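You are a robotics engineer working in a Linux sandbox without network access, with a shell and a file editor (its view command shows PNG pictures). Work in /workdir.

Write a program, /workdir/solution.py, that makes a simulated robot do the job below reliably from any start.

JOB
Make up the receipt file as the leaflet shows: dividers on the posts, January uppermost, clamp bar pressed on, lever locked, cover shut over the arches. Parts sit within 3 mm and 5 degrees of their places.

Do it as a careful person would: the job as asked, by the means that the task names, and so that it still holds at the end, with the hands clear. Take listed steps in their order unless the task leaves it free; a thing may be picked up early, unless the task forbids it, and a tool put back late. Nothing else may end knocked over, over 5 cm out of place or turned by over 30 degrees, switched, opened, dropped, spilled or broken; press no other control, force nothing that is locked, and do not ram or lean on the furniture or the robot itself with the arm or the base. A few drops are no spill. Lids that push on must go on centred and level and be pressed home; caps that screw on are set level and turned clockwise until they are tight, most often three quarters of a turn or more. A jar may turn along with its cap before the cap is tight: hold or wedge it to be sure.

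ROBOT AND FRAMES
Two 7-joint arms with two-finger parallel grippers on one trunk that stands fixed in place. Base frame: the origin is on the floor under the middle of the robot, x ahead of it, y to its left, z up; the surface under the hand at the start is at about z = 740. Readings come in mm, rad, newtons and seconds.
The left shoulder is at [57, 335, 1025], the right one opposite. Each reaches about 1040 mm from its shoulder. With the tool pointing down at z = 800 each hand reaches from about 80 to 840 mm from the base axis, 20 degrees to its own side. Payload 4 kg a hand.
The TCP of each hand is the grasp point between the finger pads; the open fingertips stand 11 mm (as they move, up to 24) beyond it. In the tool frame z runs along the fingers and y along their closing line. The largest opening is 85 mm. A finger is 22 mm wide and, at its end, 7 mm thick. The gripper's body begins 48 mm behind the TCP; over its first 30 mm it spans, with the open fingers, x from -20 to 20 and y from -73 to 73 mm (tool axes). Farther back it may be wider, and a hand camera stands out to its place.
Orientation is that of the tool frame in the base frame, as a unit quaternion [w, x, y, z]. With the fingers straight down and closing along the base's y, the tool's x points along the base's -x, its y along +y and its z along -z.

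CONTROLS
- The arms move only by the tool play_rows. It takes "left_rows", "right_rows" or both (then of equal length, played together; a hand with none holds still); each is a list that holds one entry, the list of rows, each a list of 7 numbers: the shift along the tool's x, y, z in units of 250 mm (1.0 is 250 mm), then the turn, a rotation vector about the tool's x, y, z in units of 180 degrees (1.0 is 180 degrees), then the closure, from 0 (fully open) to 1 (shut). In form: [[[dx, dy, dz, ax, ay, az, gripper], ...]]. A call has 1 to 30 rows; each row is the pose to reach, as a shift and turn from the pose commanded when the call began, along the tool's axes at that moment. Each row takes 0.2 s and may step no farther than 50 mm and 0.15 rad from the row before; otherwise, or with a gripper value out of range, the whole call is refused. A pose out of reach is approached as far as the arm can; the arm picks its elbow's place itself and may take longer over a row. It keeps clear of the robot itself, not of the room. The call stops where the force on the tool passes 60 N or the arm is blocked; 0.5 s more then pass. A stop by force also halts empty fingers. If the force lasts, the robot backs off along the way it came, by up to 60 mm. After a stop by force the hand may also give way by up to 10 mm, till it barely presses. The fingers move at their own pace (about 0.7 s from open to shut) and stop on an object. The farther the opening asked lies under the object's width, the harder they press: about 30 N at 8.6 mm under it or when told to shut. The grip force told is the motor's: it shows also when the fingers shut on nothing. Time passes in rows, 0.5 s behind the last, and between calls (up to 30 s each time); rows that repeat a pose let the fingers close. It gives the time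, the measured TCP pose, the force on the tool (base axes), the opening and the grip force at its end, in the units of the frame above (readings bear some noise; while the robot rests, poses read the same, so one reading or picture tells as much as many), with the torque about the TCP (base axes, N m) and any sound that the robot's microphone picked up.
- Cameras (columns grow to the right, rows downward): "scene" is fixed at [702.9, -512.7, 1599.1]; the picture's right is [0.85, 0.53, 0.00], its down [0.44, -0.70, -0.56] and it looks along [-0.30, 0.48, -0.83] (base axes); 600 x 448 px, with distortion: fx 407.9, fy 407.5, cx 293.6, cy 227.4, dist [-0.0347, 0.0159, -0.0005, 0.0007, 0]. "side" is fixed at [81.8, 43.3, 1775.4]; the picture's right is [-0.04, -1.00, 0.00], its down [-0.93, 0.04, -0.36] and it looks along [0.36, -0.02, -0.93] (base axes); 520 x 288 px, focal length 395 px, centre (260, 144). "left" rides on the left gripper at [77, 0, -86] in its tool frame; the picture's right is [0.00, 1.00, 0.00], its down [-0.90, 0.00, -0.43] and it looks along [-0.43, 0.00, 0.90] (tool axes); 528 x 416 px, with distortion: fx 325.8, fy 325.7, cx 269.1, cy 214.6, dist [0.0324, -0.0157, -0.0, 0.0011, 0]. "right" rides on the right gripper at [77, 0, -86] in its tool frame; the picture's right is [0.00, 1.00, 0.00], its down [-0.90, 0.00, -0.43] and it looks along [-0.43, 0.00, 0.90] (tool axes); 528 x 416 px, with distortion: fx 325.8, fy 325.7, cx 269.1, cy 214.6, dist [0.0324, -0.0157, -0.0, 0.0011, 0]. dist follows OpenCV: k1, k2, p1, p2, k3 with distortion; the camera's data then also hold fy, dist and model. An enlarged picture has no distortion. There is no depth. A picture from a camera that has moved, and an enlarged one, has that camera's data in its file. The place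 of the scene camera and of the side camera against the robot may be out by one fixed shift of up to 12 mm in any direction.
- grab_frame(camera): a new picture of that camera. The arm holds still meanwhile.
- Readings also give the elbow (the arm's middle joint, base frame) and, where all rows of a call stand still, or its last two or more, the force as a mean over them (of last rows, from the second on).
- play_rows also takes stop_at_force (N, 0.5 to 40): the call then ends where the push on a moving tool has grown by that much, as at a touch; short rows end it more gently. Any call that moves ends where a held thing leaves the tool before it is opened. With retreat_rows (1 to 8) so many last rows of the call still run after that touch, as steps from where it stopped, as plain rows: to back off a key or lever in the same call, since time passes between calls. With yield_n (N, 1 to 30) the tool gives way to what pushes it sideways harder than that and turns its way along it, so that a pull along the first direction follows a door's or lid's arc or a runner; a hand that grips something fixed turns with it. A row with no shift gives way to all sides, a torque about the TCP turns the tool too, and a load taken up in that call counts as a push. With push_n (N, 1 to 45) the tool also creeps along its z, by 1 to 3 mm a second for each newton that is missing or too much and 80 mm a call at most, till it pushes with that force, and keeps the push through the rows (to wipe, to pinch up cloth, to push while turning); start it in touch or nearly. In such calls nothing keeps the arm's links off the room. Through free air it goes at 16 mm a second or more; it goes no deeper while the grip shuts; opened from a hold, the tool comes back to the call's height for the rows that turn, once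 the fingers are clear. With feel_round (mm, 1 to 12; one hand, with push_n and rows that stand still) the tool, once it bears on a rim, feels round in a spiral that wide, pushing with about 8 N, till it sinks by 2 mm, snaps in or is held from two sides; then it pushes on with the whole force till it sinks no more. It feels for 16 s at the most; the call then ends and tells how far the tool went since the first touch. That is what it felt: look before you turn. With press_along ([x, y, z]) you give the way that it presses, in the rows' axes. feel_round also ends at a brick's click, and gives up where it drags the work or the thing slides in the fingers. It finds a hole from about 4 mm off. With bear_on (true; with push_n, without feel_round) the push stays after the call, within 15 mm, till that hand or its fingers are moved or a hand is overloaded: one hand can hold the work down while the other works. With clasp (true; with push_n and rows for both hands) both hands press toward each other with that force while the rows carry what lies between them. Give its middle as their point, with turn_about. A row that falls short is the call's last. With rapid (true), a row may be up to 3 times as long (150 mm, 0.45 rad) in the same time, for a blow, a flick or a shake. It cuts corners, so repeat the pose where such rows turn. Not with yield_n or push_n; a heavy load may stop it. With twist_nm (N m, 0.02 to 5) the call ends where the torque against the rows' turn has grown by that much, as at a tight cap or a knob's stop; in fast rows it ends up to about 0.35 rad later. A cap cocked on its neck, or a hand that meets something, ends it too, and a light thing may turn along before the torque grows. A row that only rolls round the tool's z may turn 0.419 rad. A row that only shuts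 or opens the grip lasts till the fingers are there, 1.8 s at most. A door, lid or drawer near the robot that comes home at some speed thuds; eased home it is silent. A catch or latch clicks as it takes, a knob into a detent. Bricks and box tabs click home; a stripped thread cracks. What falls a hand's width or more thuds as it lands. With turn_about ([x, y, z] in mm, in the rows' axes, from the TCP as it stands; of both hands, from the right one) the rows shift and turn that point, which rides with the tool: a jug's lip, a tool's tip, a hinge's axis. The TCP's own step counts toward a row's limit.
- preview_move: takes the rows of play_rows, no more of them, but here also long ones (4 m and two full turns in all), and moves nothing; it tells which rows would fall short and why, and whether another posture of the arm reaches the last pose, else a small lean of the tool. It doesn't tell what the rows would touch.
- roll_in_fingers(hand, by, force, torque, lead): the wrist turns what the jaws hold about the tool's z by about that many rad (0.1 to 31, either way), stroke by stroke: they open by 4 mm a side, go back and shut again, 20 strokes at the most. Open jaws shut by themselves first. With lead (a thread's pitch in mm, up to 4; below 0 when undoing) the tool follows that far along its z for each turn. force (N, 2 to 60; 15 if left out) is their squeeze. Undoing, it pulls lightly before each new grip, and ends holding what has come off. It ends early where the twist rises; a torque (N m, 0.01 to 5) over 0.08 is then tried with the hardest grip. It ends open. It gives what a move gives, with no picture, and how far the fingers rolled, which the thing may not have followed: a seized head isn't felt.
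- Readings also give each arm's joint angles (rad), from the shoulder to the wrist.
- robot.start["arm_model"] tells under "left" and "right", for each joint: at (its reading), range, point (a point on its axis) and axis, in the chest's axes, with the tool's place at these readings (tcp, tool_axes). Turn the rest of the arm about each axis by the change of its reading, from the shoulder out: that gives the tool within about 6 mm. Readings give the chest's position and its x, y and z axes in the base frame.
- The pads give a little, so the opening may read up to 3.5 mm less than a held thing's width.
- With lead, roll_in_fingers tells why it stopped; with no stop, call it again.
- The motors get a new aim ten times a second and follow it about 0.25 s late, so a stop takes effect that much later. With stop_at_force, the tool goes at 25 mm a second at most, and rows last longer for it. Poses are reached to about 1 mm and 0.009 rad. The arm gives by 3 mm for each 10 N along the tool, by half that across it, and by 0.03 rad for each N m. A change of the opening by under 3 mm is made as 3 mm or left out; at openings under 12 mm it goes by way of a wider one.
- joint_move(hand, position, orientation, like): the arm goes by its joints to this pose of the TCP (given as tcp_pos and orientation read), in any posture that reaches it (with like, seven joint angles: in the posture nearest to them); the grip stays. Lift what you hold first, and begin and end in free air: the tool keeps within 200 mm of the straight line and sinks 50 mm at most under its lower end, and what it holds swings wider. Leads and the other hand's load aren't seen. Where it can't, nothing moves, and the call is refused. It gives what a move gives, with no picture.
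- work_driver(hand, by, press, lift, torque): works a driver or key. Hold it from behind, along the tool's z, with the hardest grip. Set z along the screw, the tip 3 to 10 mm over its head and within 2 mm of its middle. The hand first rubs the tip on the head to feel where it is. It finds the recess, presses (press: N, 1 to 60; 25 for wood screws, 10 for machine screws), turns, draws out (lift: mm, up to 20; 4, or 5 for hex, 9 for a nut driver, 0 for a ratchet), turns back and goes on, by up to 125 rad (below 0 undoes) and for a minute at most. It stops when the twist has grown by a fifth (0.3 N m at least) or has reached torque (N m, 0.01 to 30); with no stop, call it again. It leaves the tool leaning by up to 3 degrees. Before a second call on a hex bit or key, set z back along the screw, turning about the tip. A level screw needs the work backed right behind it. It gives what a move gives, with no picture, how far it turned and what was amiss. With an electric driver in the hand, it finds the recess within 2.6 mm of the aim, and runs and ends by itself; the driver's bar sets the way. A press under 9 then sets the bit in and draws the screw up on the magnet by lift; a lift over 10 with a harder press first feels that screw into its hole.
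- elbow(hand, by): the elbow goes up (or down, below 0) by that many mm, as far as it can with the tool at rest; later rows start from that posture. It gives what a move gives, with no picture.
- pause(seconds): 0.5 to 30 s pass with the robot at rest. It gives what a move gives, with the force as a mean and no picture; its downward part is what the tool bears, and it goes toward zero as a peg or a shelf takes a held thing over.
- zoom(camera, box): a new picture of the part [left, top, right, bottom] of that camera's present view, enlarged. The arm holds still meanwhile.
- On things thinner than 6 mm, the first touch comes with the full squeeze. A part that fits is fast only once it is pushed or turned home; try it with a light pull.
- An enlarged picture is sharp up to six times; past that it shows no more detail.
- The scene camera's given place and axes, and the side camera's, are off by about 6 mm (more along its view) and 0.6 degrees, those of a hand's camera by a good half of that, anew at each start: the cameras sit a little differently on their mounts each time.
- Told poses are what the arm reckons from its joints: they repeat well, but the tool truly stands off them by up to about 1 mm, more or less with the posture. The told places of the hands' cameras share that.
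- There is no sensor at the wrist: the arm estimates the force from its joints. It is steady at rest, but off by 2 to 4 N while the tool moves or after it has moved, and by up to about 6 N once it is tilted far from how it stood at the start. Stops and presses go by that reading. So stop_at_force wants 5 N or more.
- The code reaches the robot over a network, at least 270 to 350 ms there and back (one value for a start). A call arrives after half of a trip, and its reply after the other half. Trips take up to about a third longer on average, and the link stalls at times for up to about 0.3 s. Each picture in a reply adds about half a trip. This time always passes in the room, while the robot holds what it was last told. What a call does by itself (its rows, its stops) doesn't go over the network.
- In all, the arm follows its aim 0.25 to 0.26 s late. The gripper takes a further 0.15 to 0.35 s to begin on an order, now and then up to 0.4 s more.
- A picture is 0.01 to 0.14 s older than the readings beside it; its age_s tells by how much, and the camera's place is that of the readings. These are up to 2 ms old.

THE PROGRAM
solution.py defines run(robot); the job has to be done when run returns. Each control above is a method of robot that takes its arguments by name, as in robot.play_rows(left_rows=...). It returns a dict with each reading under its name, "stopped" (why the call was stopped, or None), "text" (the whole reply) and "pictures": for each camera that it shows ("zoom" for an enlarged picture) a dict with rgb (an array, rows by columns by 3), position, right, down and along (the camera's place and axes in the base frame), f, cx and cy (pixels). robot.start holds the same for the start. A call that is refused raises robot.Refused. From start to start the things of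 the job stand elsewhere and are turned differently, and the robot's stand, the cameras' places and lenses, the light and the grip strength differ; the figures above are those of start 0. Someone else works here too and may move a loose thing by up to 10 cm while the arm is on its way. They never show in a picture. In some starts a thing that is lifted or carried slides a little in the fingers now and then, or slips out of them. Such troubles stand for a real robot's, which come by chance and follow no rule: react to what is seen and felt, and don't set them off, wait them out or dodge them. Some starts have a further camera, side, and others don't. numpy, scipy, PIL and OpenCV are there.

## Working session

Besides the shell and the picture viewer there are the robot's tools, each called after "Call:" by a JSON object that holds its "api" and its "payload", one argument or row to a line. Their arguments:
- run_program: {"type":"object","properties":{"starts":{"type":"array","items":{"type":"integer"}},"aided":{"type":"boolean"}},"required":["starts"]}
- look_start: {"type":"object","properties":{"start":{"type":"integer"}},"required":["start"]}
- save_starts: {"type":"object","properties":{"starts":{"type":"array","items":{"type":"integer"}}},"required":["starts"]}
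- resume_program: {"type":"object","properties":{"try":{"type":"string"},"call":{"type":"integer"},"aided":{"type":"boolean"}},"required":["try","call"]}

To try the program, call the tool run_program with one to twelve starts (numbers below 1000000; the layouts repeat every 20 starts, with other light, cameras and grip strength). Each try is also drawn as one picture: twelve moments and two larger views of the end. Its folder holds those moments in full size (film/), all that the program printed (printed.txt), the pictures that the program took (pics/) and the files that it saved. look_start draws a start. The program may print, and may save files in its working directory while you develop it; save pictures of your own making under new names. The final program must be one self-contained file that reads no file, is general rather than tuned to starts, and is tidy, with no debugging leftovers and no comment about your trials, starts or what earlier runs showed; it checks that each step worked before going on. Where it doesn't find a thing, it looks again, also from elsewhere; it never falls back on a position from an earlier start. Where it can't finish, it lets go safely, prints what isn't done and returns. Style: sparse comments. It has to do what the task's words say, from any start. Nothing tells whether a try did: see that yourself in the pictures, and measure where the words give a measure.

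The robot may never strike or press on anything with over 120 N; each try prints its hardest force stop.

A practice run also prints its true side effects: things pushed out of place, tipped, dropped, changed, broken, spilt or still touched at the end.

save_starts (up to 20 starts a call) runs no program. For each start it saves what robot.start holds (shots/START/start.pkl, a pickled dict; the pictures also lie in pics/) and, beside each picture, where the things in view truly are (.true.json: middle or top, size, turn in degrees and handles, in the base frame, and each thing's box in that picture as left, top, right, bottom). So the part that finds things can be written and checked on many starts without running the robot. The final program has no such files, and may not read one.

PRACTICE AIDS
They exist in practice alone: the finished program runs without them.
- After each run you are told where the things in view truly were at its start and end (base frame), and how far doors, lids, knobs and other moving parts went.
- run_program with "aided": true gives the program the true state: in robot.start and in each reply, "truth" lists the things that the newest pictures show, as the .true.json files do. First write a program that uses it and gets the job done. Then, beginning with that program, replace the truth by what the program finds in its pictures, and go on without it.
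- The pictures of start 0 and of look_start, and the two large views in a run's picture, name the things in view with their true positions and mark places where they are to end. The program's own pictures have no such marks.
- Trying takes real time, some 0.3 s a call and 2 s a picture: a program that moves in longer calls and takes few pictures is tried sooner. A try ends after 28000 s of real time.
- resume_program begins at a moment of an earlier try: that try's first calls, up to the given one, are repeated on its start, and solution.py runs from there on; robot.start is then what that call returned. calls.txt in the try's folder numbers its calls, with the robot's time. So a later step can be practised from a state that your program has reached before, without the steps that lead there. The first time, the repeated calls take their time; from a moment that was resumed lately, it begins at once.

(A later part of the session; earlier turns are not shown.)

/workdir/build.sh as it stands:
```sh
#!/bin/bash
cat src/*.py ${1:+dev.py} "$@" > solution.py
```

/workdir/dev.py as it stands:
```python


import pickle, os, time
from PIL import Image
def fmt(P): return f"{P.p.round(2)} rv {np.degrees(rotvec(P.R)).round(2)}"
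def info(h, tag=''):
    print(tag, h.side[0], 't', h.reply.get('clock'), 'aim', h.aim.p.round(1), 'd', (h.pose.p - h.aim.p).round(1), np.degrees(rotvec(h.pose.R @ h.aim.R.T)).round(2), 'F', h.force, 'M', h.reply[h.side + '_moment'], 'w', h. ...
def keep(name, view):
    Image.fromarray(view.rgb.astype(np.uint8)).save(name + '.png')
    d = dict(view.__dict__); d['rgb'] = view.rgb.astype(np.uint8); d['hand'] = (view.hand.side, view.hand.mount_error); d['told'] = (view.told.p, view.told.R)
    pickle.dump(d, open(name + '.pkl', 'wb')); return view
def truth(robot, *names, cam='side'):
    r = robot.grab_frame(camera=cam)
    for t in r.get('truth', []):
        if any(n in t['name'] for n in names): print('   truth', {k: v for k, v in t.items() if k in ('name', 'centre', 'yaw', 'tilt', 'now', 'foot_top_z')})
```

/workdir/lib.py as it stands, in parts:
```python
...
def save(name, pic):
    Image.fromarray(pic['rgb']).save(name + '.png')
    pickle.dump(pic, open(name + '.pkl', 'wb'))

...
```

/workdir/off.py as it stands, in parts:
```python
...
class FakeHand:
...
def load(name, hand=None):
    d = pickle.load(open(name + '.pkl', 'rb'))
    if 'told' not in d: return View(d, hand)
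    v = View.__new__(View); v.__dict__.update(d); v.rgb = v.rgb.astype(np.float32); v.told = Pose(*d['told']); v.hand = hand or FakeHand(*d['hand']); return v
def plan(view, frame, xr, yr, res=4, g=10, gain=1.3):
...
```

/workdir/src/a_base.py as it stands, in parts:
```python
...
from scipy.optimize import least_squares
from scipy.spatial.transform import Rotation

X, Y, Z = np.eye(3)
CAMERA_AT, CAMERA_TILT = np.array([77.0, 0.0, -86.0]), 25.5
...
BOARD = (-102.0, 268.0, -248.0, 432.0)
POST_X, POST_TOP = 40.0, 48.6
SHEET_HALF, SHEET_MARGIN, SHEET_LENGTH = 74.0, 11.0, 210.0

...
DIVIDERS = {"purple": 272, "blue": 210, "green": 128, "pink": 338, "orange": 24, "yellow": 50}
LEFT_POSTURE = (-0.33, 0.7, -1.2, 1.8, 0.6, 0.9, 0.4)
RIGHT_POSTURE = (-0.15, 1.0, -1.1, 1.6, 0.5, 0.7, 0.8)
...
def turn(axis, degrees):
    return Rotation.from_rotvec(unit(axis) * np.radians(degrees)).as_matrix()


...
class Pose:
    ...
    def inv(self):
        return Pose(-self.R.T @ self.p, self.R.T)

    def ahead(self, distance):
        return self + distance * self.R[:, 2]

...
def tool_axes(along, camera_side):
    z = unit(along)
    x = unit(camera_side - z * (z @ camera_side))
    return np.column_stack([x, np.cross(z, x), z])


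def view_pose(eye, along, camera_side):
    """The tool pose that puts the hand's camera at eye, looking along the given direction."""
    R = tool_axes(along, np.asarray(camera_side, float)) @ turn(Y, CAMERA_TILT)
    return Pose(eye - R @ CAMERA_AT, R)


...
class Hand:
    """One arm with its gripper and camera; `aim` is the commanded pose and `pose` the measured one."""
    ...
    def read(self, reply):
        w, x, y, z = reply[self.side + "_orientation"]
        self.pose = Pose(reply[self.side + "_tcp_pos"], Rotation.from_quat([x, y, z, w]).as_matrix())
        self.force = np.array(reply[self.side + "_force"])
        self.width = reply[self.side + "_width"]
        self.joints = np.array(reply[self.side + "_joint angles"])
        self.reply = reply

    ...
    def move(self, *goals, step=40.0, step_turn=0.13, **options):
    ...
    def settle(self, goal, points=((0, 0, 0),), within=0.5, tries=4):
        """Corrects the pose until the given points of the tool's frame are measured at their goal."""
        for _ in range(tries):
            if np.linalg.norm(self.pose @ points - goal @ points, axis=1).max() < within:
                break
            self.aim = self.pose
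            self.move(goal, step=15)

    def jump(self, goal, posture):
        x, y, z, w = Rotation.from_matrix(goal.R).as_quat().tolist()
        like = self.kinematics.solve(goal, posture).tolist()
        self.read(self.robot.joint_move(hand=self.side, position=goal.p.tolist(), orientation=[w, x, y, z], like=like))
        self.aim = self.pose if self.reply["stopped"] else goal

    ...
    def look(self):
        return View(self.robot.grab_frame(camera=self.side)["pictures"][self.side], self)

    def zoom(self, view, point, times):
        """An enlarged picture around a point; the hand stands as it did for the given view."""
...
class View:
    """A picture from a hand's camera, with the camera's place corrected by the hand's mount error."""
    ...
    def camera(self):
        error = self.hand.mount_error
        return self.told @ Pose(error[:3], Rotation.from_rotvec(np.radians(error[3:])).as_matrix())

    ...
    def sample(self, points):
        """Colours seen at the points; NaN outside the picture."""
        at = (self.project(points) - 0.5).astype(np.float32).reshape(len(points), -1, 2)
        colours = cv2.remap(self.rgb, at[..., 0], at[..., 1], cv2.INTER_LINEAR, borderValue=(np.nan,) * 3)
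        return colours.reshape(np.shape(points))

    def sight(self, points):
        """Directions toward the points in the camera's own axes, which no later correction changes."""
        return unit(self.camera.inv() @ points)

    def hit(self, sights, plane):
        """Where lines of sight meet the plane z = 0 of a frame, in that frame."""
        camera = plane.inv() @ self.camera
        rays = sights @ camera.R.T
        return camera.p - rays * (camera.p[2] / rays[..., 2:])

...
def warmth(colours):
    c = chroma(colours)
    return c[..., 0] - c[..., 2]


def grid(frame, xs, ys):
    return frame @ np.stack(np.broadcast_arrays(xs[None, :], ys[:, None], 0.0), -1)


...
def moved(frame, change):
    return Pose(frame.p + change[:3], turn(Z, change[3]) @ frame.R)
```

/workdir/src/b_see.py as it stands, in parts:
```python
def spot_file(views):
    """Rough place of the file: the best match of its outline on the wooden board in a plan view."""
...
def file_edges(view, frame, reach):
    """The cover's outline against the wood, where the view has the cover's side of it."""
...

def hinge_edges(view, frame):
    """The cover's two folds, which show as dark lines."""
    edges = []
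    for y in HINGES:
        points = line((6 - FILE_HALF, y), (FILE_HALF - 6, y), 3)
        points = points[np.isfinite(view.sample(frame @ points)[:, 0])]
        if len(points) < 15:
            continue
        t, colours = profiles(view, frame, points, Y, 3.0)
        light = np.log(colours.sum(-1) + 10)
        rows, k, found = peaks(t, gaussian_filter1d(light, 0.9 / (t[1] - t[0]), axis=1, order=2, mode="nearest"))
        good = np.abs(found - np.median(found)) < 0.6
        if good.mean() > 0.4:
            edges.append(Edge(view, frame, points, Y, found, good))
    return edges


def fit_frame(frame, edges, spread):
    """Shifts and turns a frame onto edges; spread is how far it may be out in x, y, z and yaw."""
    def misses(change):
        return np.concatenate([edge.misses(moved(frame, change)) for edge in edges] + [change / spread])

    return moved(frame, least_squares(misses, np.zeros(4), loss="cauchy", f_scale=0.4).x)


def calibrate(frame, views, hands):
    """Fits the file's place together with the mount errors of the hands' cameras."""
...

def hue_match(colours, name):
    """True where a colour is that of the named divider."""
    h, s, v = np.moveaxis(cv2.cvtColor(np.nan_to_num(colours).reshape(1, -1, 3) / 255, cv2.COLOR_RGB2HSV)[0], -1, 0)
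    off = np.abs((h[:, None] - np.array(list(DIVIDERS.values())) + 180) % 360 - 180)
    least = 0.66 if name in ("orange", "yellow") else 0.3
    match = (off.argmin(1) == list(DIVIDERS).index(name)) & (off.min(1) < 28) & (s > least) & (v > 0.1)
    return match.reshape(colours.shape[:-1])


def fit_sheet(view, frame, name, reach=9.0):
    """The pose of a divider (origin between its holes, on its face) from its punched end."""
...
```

View /workdir/tmp/m.png

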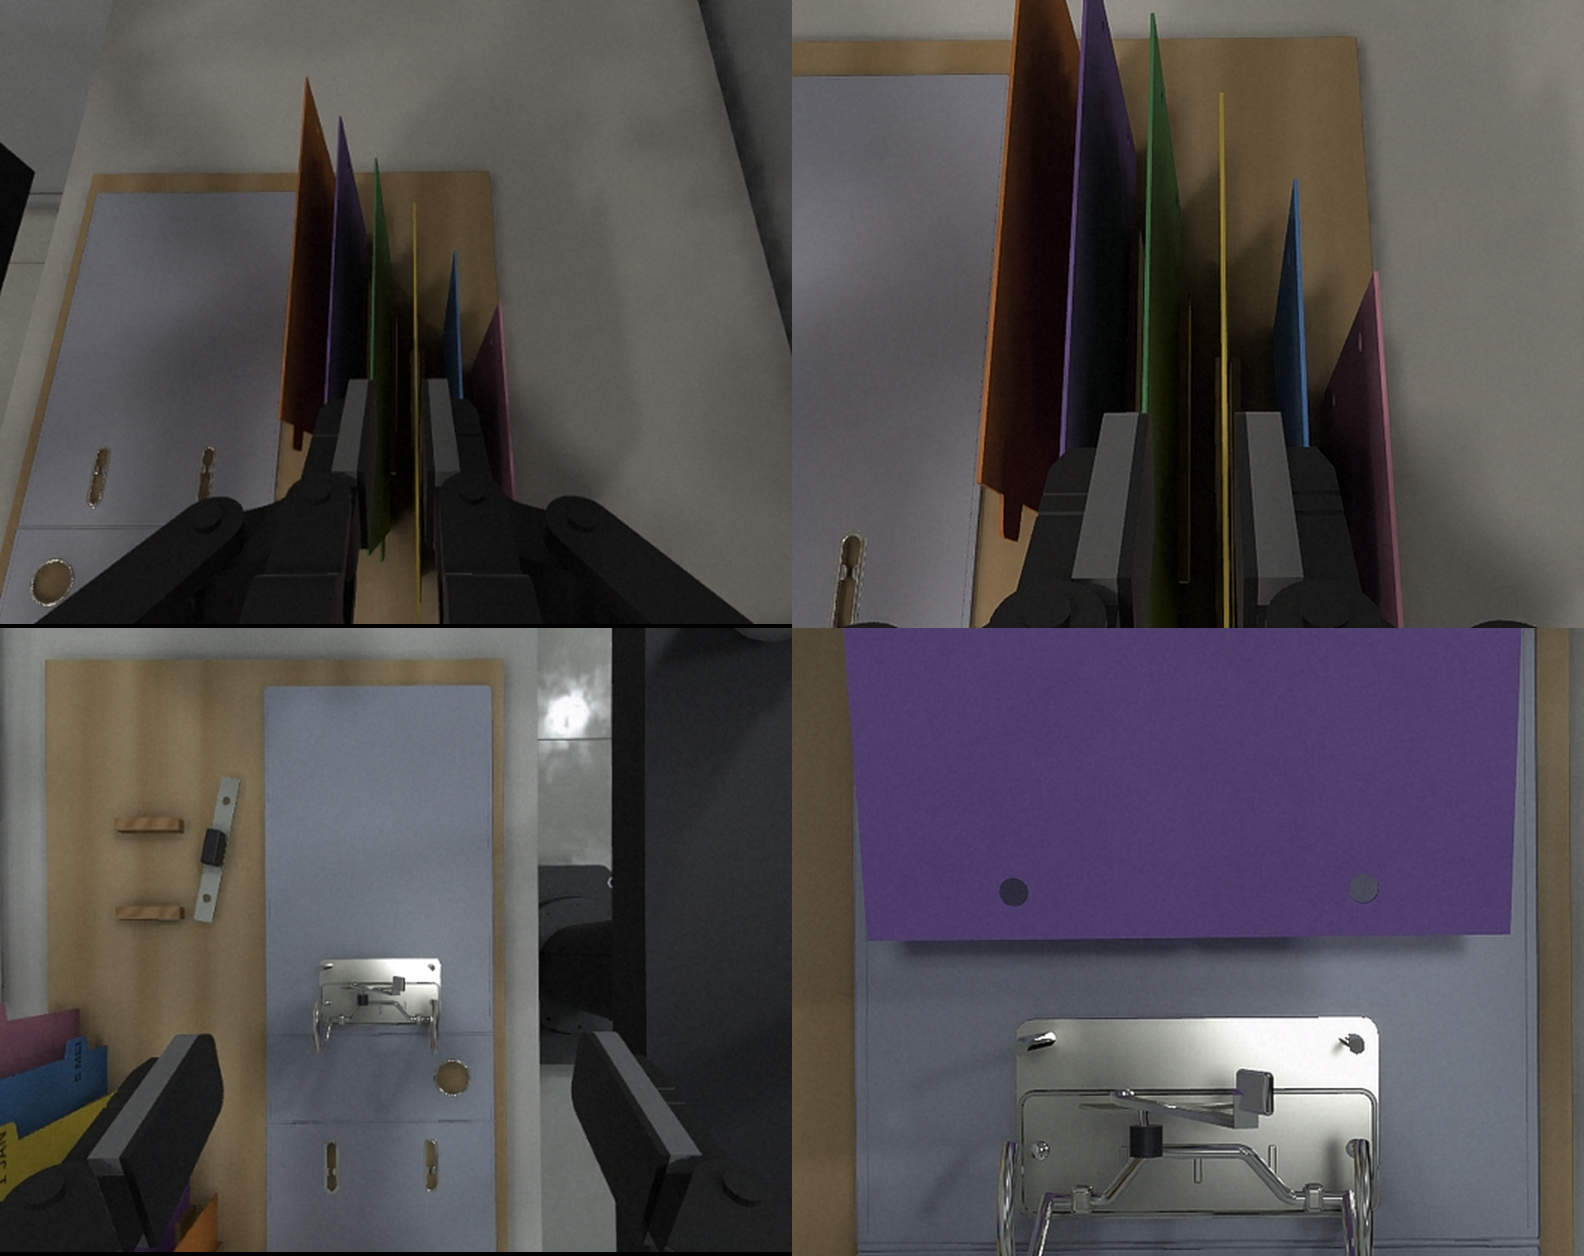

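```bash
cd /workdir; cat > tmp/a.py <<'E'
exec(open('/workdir/off.py').read())
d='runs/008_start0/'
L,R=FakeHand('left'),FakeHand('right')
views=[load(d+n,h) for n,h in (('start_left',L),('start_right',R),('r_over',R),('l_over',L),('l_top',L),('r_rack',R))]
F=calibrate(spot_file(views[:2]),views,[L,R]); print(fmt(F))
a=plan(load(d+'l_topz',L),F,(-100,100),(-20,110),res=5)
b=plan(views[4],F,(-100,100),(60,190),res=5)
c=plan(views[3],F,(-100,100),(60,190),res=5)
Image.fromarray(np.vstack([a,b,c])).save('tmp/m.png')
for v in views:
    xs,ys=np.arange(-85,-35,.5),np.arange(66,116,.5)
    w=warmth(v.sample(grid(F,xs,ys)))
    if not np.isfinite(w).all(): continue
    m=np.clip((w-np.median(w)-0.08)/0.1,0,1)
    print((m.sum(0)@xs)/m.sum(),(m.sum(1)@ys)/m.sum(),np.sqrt(m.sum()/4/np.pi),(F.inv()@v.camera.p).round())
E
python tmp/a.py
```

```text
[382.29 -21.88 750.45] rv [ 0.    0.   -0.05]
-57.7903808500621 90.98792971121411 11.364943 [ 22. 237. 416.]
-57.82748107368488 90.56900315627946 12.021529 [-17. -12. 396.]
-58.18550471040948 90.48839723892033 11.648781 [194. 150. 383.]
```

View /workdir/tmp/m.png

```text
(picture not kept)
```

```bash
cd /workdir
python - <<'E'
import re
s=open('src/b_see.py').read()
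a=s.index('def hinge_edges'); b=s.index('def fit_frame')
s=s[:a]+'''class FingerHole:
    """The hole in the spine, through which the wood shows."""

    def __init__(self, view, frame):
        steps = np.arange(-24, 24.1, 0.5)
        points = grid(frame + frame.R @ FINGER_HOLE, steps, steps)
        warm = np.nan_to_num(warmth(view.sample(points)))
        wood = np.clip((warm - np.median(warm) - 0.08) / 0.1, 0, 1)
        self.found = 250 < wood.sum() / 4 < 620
        self.view, self.sight = view, view.sight(np.tensordot(wood, points) / max(wood.sum(), 1))

    def misses(self, frame):
        return np.full(10, (self.view.hit(self.sight, frame) - FINGER_HOLE)[1])


'''+s[b:]
s=s.replace('''def hue_match(''','''def follow_file(view, frame):
    """The file's place after a small shift, or None where it is not there."""
    for reach in (8.0, 2.5):
        edges, hole = file_edges(view, frame, reach), FingerHole(view, frame)
        if not hole.found or sum(abs(edge.normal[0]) * len(edge.sights) for edge in edges) < 30:
            return None
        frame = fit_frame(frame, edges + [hole], np.array([50, 50, 0.01, 20]))
    return frame if np.median(np.abs(np.concatenate([edge.misses(frame) for edge in edges]))) < 0.6 else None


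def hue_match(''')
s+='''

def find_divider(view, rack, name):
    """A divider that stands in the rack: a frame at the punched end of its top edge, y along that edge."""
    top = rack + RACK_TOP * Z
    xs, ys = np.arange(40, 330, 0.4), np.arange(-40, 520, 1.0)
    mask = hue_match(view.sample(grid(top, xs, ys)), name).astype(np.uint8)
    mask = cv2.morphologyEx(cv2.morphologyEx(mask, cv2.MORPH_CLOSE, np.ones((7, 1))), cv2.MORPH_OPEN, np.ones((5, 2)))
    count, labels, stats, _ = cv2.connectedComponentsWithStats(mask)
    if count < 2 or stats[1:, cv2.CC_STAT_HEIGHT].max() < 90:
        return None
    rows, columns = np.nonzero(labels == 1 + stats[1:, cv2.CC_STAT_HEIGHT].argmax())
    end = rows.max()
    # seen from above, the top edge is the side of the outline that lies away from the camera
    side = np.sign(xs[columns[rows > end - 20]].mean() - (top.inv() @ view.camera.p)[0])
    upper = np.arange(end - 3, max(end - 140, rows.min()), -2)
    outline = np.array([side * (side * xs[columns[rows == row]]).max() for row in upper])
    slope, x = siegelslopes(outline - 0.6 * side, ys[upper] - ys[end])
    return top @ Pose([x, ys[end], 0], turn(Z, -np.degrees(np.arctan(slope))))
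'''
open('src/b_see.py','w').write(s)
s=open('src/a_base.py').read()
s=s.replace("from scipy.spatial.transform import Rotation\n","from scipy.spatial.transform import Rotation\nfrom scipy.stats import siegelslopes\n")
s=s.replace("POST_X, POST_TOP = 40.0, 48.6\n","FINGER_HOLE = np.array([-57.8, 90.7, 0.0])\nPOST_X, POST_TOP, PLATE, RACK_TOP = 40.0, 48.6, 2.0, 146.0\n")
open('src/a_base.py','w').write(s)
E
cat > tmp/a.py <<'E'
exec(open('/workdir/off.py').read())
d='runs/008_start0/'
L,R=FakeHand('left'),FakeHand('right')
views=[load(d+n,h) for n,h in (('start_left',L),('start_right',R),('r_over',R),('l_over',L),('l_top',L),('r_rack',R))]
F=calibrate(spot_file(views[:2]),views,[L,R]); print(fmt(F))
print(fmt(follow_file(views[4],moved(F,[4,-5,0,0.7]))))
for v in (views[5],load(d+'r_rackz',R),views[3],views[0]):
  for n in DIVIDERS:
    t=time.time(); D=find_divider(v,F,n); print(n, D and fmt(F.inv()@D), round(time.time()-t,2))
E
python tmp/a.py
```

```text
[382.29 -21.88 750.45] rv [ 0.    0.   -0.05]
[382.28 -21.95 750.45] rv [ 0.    0.   -0.05]
purple [152.2 353.  146. ] rv [0. 0. 0.] 0.14
blue None 0.09
green [175.4 323.  146. ] rv [0. 0. 0.] 0.09
pink [239. 240. 146.] rv [0. 0. 0.] 0.08
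orange [132.2 384.  146. ] rv [0. 0. 0.] 0.08
yellow None 0.08
purple [152.2 336.  146. ] rv [0. 0. 0.] 0.09
blue None 0.08
green [174.6 330.  146. ] rv [0. 0. 0.] 0.09
pink [239.8 240.  146. ] rv [0. 0. 0.] 0.09
orange [131.8 337.  146. ] rv [0. 0. 0.] 0.09
yellow None 0.09
purple [219.32 239.   146.  ] rv [0.   0.   0.28] 0.09
blue [218.2 271.  146. ] rv [0. 0. 0.] 0.09
green [173.8 304.  146. ] rv [0. 0. 0.] 0.09
pink [237.8 241.  146. ] rv [0. 0. 0.] 0.1
orange [128.2 388.  146. ] rv [0. 0. 0.] 0.1
yellow [193.8 300.  146. ] rv [0. 0. 0.] 0.1
purple [151.8 361.  146. ] rv [0. 0. 0.] 0.1
blue [217.8 282.  146. ] rv [0. 0. 0.] 0.09
green [173.8 333.  146. ] rv [0. 0. 0.] 0.09
pink None 0.09
orange [128.2 390.  146. ] rv [0. 0. 0.] 0.1
yellow [193.8 308.  146. ] rv [0. 0. 0.] 0.09
```

```bash
cd /workdir; cat > d4.py <<'E'

SLOTS = ['orange', 'purple', 'green', 'yellow', 'blue', 'pink']
def run(robot):
    L, R = Hand(robot, 'left'), Hand(robot, 'right')
    views = [keep('start_' + h.side, View(robot.start['pictures'][h.side], h)) for h in (L, R)]
    F = spot_file(views)
    R.jump(F @ view_pose([40, -170, 420], -Z, Y), RIGHT_POSTURE); views.append(keep('r_over', R.look()))
    L.jump(F @ view_pose([20, 240, 420], -Z, -Y), LEFT_POSTURE); views.append(keep('l_over', L.look()))
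    L.move(F @ view_pose([-20, -10, 400], -Z, -Y)); v = keep('l_top', L.look()); views.append(v)
    R.move(F @ view_pose([186, 150, 380], [0, 0.35, -1], Y)); rv = keep('r_rack', R.look()); views.append(rv)
    F = rack = calibrate(F, views, [L, R]); print(fmt(F), L.mount_error.round(2), R.mount_error.round(2))
    truth(robot, 'filing board')
    a = np.radians(30)
    grip = Pose([0, -202, 1], tool_axes([0, np.cos(a), -np.sin(a)], Z))
    for level, name in enumerate(DIVIDERS):
        k = SLOTS.index(name)
        D = rack @ Pose([129 + 22 * k, 393 - 30 * k, RACK_TOP])
        G = D @ grip
        R.opening = 12
        R.move(Pose([*R.aim.p[:2], max(R.aim.p[2], G.p[2] + 40)], R.aim.R), G.ahead(-45) + 30 * Z); info(R, name)
        w = keep(name + '_look', R.look())
        keep(name + '_lookz', R.zoom(w, D @ [0, -110, 0], 1.6))
        truth(robot, name, cam='right')
        R.move(G.ahead(-45)); R.settle(G.ahead(-45), within=0.8)
        R.move(G, step=12, stop_at_force=6); info(R)
        R.grip(0); info(R, 'shut')
        hold = R.pose.inv() @ D @ Pose([-0.5, -11, -74], turn(Y, -90))
        R.move(G + 40 * Z, step=15); info(R, 'lifted')
        def at(x, y, z): return F @ Pose([x, y, z], turn(X, -15)) @ hold.inv()
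        stage = at(0, -35, POST_TOP + 12)
        out = rack @ Pose([(rack.inv() @ G.p)[0], -229, 207], grip.R)
        R.move(G + [0, -100, 60], out, stage + 50 * Z, stage); info(R, 'stage')
        if R.width < 0.5: print('LOST'); truth(robot, 'divider'); return
        v = keep(name + '_stagef', L.look())
        F2 = follow_file(v, F); print('file', F2 and fmt(F2)); F = F2 or F
        for tag, goal in (('stage', (0, -0.4, POST_TOP + 5)), ('hover', (0, -0.4, POST_TOP + 5))):
            z = keep(f'{name}_{tag}', L.zoom(v, F @ [0, -25, POST_TOP], 3))
            S = fit_sheet(z, R.pose @ hold, name); print(tag, 'pred', fmt(F.inv() @ R.pose @ hold), 'seen', S and fmt(F.inv() @ S))
            if S is None: truth(robot, 'divider'); return
            hold = R.pose.inv() @ S
            holes = hold @ [[-40, 0, 0], [40, 0, 0]]
            if tag == 'stage': R.move(at(*goal), step=15)
            R.settle(at(*goal), holes)
        R.move(at(0, -0.4, POST_TOP - 6), at(0, 0, 8.5 + level), step=5, stop_at_force=5); info(R, 'down')
        R.grip(12)
        R.move(R.aim.ahead(-55), step=15); info(R, 'away')
        z = keep(name + '_done', L.zoom(v, F @ [0, -25, 0], 2.5))
        S = fit_sheet(z, F + (PLATE + 1 + level) * Z, name); print('lies', S and fmt(F.inv() @ S))
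        truth(robot, name)
E
./build.sh d4.py
```

```text
(no output)
```

Call:
{"api": "run_program", "payload": {
  "starts": [0,6],
  "aided": true
}}

```text
start 0: the program ran to its end; ended at 255 s after 160 calls; force stops 0; side effects: none; picture: runs/012_start0/film.png
truly, at the start (base frame, mm): purple divider middle [535.0, 230.0, 822.0], turned -90.0 degrees; blue divider middle [601.0, 140.0, 822.0], turned -90.0 degrees; green divider middle [557.0, 200.0, 822.0], turned -90.0 degrees; pink divider middle [623.0, 110.0, 822.0], turned -90.0 degrees; orange divider middle [513.0, 260.0, 822.0], turned -90.0 degrees; yellow divider middle [579.0, 170.0, 822.0], turned -90.0 degrees; clamp bar middle [513.0, -116.0, 756.0], turned 168.0 degrees; receipt file lever middle [383.0, -6.0, 812.0], turned to 68.0 degrees (shut 0.0, open 68.0); receipt file front board middle [382.0, 248.0, 749.0], turned to -0.0 degrees (shut 101.0, open 0.0); receipt file middle [382.0, -107.0, 774.0], turned -90.0 degrees; receipt file arches middle [382.0, 23.0, 787.0], turned to 24.0 degrees (shut 0.0, open 25.0); receipt file leaflet middle [787.0, -186.0, 873.0], turned -89.0 degrees; receipt file lower eyelet spring middle [380.0, 144.0, 750.0], slid to -0.0 (shut 0.0, open 2.0); filing board middle [465.0, 70.0, 758.0], turned -90.0 degrees; receipt file spine middle [386.0, 70.0, 749.0], turned to 0.0 degrees (shut 90.0, open 0.0)
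truly, at the end (base frame, mm): purple divider middle [384.0, -121.0, 755.0], turned -88.0 degrees; blue divider middle [385.0, -121.0, 758.0], turned -88.0 degrees; green divider middle [385.0, -121.0, 759.0], turned -89.0 degrees; pink divider middle [385.0, -121.0, 760.0], turned -89.0 degrees; orange divider middle [384.0, -121.0, 761.0], turned -89.0 degrees; yellow divider middle [385.0, -121.0, 762.0], turned -89.0 degrees; clamp bar middle [513.0, -116.0, 756.0], turned 168.0 degrees; receipt file middle [382.0, -107.0, 775.0], turned -90.0 degrees; receipt file lever middle [382.0, -6.0, 812.0], turned to 68.0 degrees (shut 0.0, open 68.0); receipt file arches middle [382.0, 23.0, 787.0], turned to 24.0 degrees (shut 0.0, open 25.0); receipt file spine middle [385.0, 70.0, 749.0], turned to 0.3 degrees (shut 90.0, open 0.0); receipt file leaflet middle [787.0, -186.0, 873.0], turned -89.0 degrees; filing board middle [465.0, 70.0, 758.0], turned -90.0 degrees; receipt file upper eyelet spring middle [384.0, 144.0, 750.0], slid to 0.0 (shut 0.0, open 2.0); receipt file front board middle [382.0, 248.0, 749.0], turned to -0.0 degrees (shut 101.0, open 0.0)
truly, parts that move: receipt file lever turns from 0 (shut) to 68 (open) degrees: 68 at the start, 68 to 68 on the way, 68 at the end; receipt file front board turns from 101 (shut) to 0 (open) degrees: -0 at the start, -0 to -0 on the way, -0 at the end; receipt file arches turns from 0 (shut) to 25 (open) degrees: 24 at the start, 24 to 24 on the way, 24 at the end; receipt file lower eyelet spring slides from 0 (shut) to 2 (open) mm: -0 at the start, -0 to -0 on the way, -0 at the end; receipt file spine turns from 90 (shut) to 0 (open) degrees: 0 at the start, 0 to 0.4 on the way, 0.3 at the end; receipt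 file upper eyelet spring slides from 0 (shut) to 2 (open) mm: 0 at the start, 0 to 0 on the way, 0 at the end
1.9 -3.5] M [0.45, -0.07, 0.02] w 1.2 
lifted r t 185.7 aim [511.5 169.  937.4] d [ 0.7 -0.4  0.7] [ 0.2  -0.17 -0.16] F [ 0.8  1.1 -3.3] M [0.43, 0.12, 0.11] w 1.2 
stage r t 192.2 aim [ 457.  -242.   859.3] d [-0.6 -0.2 -0.4] [ 0.13 -0.28  0.04] F [ 1.2  3.5 -2.3] M [0.2, 0.08, 0.31] w 1.2 
file [382.01 -21.57 750.36] rv [ 0.    0.   -0.19]
stage pred [ -0.25 -35.4   60.29] rv [-14.87  -0.3    0.11] seen [ -0.27 -36.63  58.66] rv [-14.87  -0.33   0.31]
hover pred [ 0.95 -0.98 52.84] rv [-15.38   0.04  -0.02] seen [ 0.62 -1.09 52.5 ] rv [-15.38   0.02   0.12]
down r t 208.4 aim [ 455.5 -206.6  816.9] d [0. 0. 0.] [0. 0. 0.] F [ 1.   2.2 -1. ] M [0.53, 0.12, 0.12] w 1.2 stopped in row 11 (right hand): the force on the tool change
away r t 212.0 aim [ 482.7 -252.9  828.9] d [0.4 0.1 0.5] [-0.31  0.16 -0.08] F [ 0.2  2.5 -2. ] M [0.41, 0.22, 0.11] w 12.0 
lies [ 1.33 -0.66 16.65] rv [0.   0.   1.29]
   truth {'name': 'orange divider', 'centre': [384.0, -121.0, 762.0], 'yaw': -89.0, 'tilt': 3, 'foot_top_z': [755.0, 770.0]}
yellow r t 217.4 aim [577.4  39.9 949.9] d [ 0.5  1.  -1.1] [-0.38  0.11  0.  ] F [-0.5  1.3 -2.5] M [0.42, -0.01, -0.03] w 12.0 
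   truth {'name': 'yellow divider', 'centre': [579.0, 170.0, 822.0], 'yaw': -90.0, 'tilt': 91, 'foot_top_z': [748.0, 896.0]}
 r t 224.3 aim [577.4  78.9 897.4] d [ 0.5 -0.3 -0.1] [0.34 0.11 0.  ] F [-0.2  0.7 -2.2] M [0.39, -0.04, -0.05] w 12.0 
shut r t 226.3 aim [577.4  78.9 897.4] d [0.9 0.2 0.5] [ 0.16 -0.35 -0.17] F [ 1.3 -0.2 -2. ] M [0.31, -0.23, -0.11] w 1.2 
lifted r t 228.0 aim [577.4  78.9 937.4] d [0.3 0.3 0.8] [ 0.09 -0.14 -0.05] F [-0.1  1.4 -3.6] M [0.42, -0.05, 0.01] w 1.2 
stage r t 233.8 aim [ 456.8 -241.5  859. ] d [-0.   0.5 -1.1] [ 0.32 -0.4   0.28] F [ 1.2  2.5 -3. ] M [0.42, 0.23, 0.18] w 1.2 
file [382.05 -21.83 750.36] rv [ 0.    0.   -0.12]
stage pred [ -0.67 -34.34  60.  ] rv [-14.68  -0.43   0.15] seen [ -0.91 -35.07  58.45] rv [-14.68  -0.45   0.35]
hover pred [ 2.16 -0.51 51.89] rv [-15.51  -0.17  -0.46] seen [ 2.13 -0.34 51.79] rv [-15.51  -0.19  -0.32]
down r t 249.8 aim [ 456.4 -206.7  817.2] d [0. 0. 0.] [0. 0. 0.] F [-0.1  2.6 -2.6] M [0.57, 0.22, 0.12] w 1.2 stopped in row 10 (right hand): the force on the tool change
away r t 253.4 aim [ 483.1 -253.3  829.2] d [ 0.3 -0.1  0.9] [-0.09 -0.02  0.02] F [ 0.3  3.9 -4.1] M [0.57, 0.33, 0.19] w 12.0 
lies None
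   truth {'name': 'yellow divider', 'centre': [385.0, -121.0, 762.0], 'yaw': -89.0, 'tilt': 2, 'foot_top_z': [756.0, 769.0]}

start 6: the program ran to its end; ended at 39 s after 21 calls; force stops 0; side effects: rf june is still touched; picture: runs/012_start6/film.png
truly, at the start (base frame, mm): purple divider middle [535.0, 30.0, 822.0], turned -90.0 degrees; blue divider middle [601.0, -60.0, 822.0], turned -90.0 degrees; green divider middle [557.0, 0.0, 822.0], turned -90.0 degrees; pink divider middle [623.0, -90.0, 822.0], turned -90.0 degrees; orange divider middle [513.0, 60.0, 822.0], turned -90.0 degrees; yellow divider middle [579.0, -30.0, 822.0], turned -90.0 degrees; clamp bar middle [527.0, -323.0, 756.0], turned -179.0 degrees; receipt file lever middle [383.0, -206.0, 812.0], turned to 68.0 degrees (shut 0.0, open 68.0); receipt file arches middle [382.0, -177.0, 787.0], turned to 24.0 degrees (shut 0.0, open 25.0); receipt file middle [382.0, -307.0, 774.0], turned -90.0 degrees; receipt file front board middle [382.0, 48.0, 749.0], turned to -0.0 degrees (shut 101.0, open 0.0); filing board middle [465.0, -130.0, 758.0], turned -90.0 degrees; receipt file spine middle [386.0, -130.0, 749.0], turned to 0.0 degrees (shut 90.0, open 0.0); receipt file upper eyelet spring middle [384.0, -56.0, 750.0], slid to 0.0 (shut 0.0, open 2.0); receipt file lower eyelet spring middle [380.0, -56.0, 750.0], slid to -0.0 (shut 0.0, open 2.0); receipt file leaflet middle [776.0, -408.0, 873.0], turned -93.0 degrees
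truly, at the end (base frame, mm): purple divider middle [393.0, -356.0, 881.0], turned -92.0 degrees; blue divider middle [601.0, -60.0, 822.0], turned -90.0 degrees; green divider middle [557.0, 0.0, 822.0], turned -90.0 degrees; pink divider middle [623.0, -90.0, 822.0], turned -90.0 degrees; orange divider middle [513.0, 60.0, 822.0], turned -90.0 degrees; yellow divider middle [579.0, -30.0, 822.0], turned -90.0 degrees; clamp bar middle [527.0, -323.0, 756.0], turned -179.0 degrees; receipt file lever middle [383.0, -206.0, 812.0], turned to 68.0 degrees (shut 0.0, open 68.0); receipt file middle [382.0, -307.0, 774.0], turned -90.0 degrees; receipt file arches middle [382.0, -177.0, 787.0], turned to 24.0 degrees (shut 0.0, open 25.0); receipt file spine middle [386.0, -130.0, 749.0], turned to 0.0 degrees (shut 90.0, open 0.0); receipt file leaflet middle [776.0, -408.0, 873.0], turned -93.0 degrees; filing board middle [465.0, -130.0, 758.0], turned -90.0 degrees; receipt file front board middle [382.0, 48.0, 749.0], turned to -0.0 degrees (shut 101.0, open 0.0)
truly, parts that move: receipt file lever turns from 0 (shut) to 68 (open) degrees: 68 at the start, 68 to 68 on the way, 68 at the end; receipt file arches turns from 0 (shut) to 25 (open) degrees: 24 at the start, 24 to 24 on the way, 24 at the end; receipt file front board turns from 101 (shut) to 0 (open) degrees: -0 at the start, -0 to -0 on the way, -0 at the end; receipt file spine turns from 90 (shut) to 0 (open) degrees: 0 at the start, 0 to 0 on the way, 0 at the end; receipt file upper eyelet spring slides from 0 (shut) to 2 (open) mm: 0 at the start, 0 to 0 on the way, 0 at the end; receipt file lower eyelet spring slides from 0 (shut) to 2 (open) mm: -0 at the start, -0 to -0 on the way, -0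 at the end
[ 382.18 -221.89  753.31] rv [ 0.    0.   -0.11] [ 0.02 -1.54 -3.82 -0.27  0.18  0.45] [-2.43  1.59 -2.71  0.17  0.03  0.37]
   truth {'name': 'filing board', 'centre': [465.0, -130.0, 758.0], 'yaw': -90.0, 'tilt': 0, 'foot_top_z': [740.0, 776.0]}
purple r t 22.6 aim [ 533.4 -100.2  952.8] d [-0.3 -0.5 -0.2] [ 0.27 -0.18  0.1 ] F [-1.1 -0.8 -1.3] M [0.03, 0.02, -0.24] w 12.0 
   truth {'name': 'purple divider', 'centre': [535.0, 30.0, 822.0], 'yaw': -90.0, 'tilt': 91, 'foot_top_z': [748.0, 896.0]}
 r t 28.4 aim [533.5 -61.2 900.3] d [-0.2 -0.1 -0.1] [ 0.23 -0.14  0.03] F [ 0.8 -0.6 -0.2] M [0.0, -0.07, 0.21] w 12.0 
shut r t 30.4 aim [533.5 -61.2 900.3] d [ 0.1 -0.   0.1] [ 0.09 -0.42 -0.14] F [ 3.4 -1.  -0.5] M [0.29, -0.3, 0.17] w 1.2 
lifted r t 32.1 aim [533.5 -61.2 940.3] d [-0.9 -0.3  0.2] [0.02 0.15 0.01] F [ 0.4 -0.2 -1.6] M [0.23, -0.14, -0.01] w 1.2 
stage r t 37.5 aim [ 466.7 -442.9  918.8] d [0. 0. 0.] [0. 0. 0.] F [ 1.4  2.3 -1. ] M [-0.08, 0.2, 0.18] w 1.2 
file [ 382.32 -222.42  753.31] rv [ 0.    0.   -0.08]
stage pred [ 16.68 -36.12 105.83] rv [-13.57 -12.27  -0.22] seen None
   truth {'name': 'purple divider', 'centre': [393.0, -356.0, 881.0], 'yaw': -92.0, 'tilt': 19, 'foot_top_z': [839.0, 924.0]}
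   truth {'name': 'blue divider', 'centre': [601.0, -60.0, 822.0], 'yaw': -90.0, 'tilt': 91, 'foot_top_z': [748.0, 896.0]}
   truth {'name': 'green divider', 'centre': [557.0, 0.0, 822.0], 'yaw': -90.0, 'tilt': 91, 'foot_top_z': [748.0, 896.0]}
   truth {'name': 'pink divider', 'centre': [623.0, -90.0, 822.0], 'yaw': -90.0, 'tilt': 91, 'foot_top_z': [748.0, 896.0]}
   truth {'name': 'orange divider', 'centre': [513.0, 60.0, 822.0], 'yaw': -90.0, 'tilt': 91, 'foot_top_z': [748.0, 896.0]}
   truth {'name': 'yellow divider', 'centre': [579.0, -30.0, 822.0], 'yaw': -90.0, 'tilt': 91, 'foot_top_z': [748.0, 896.0]}
```

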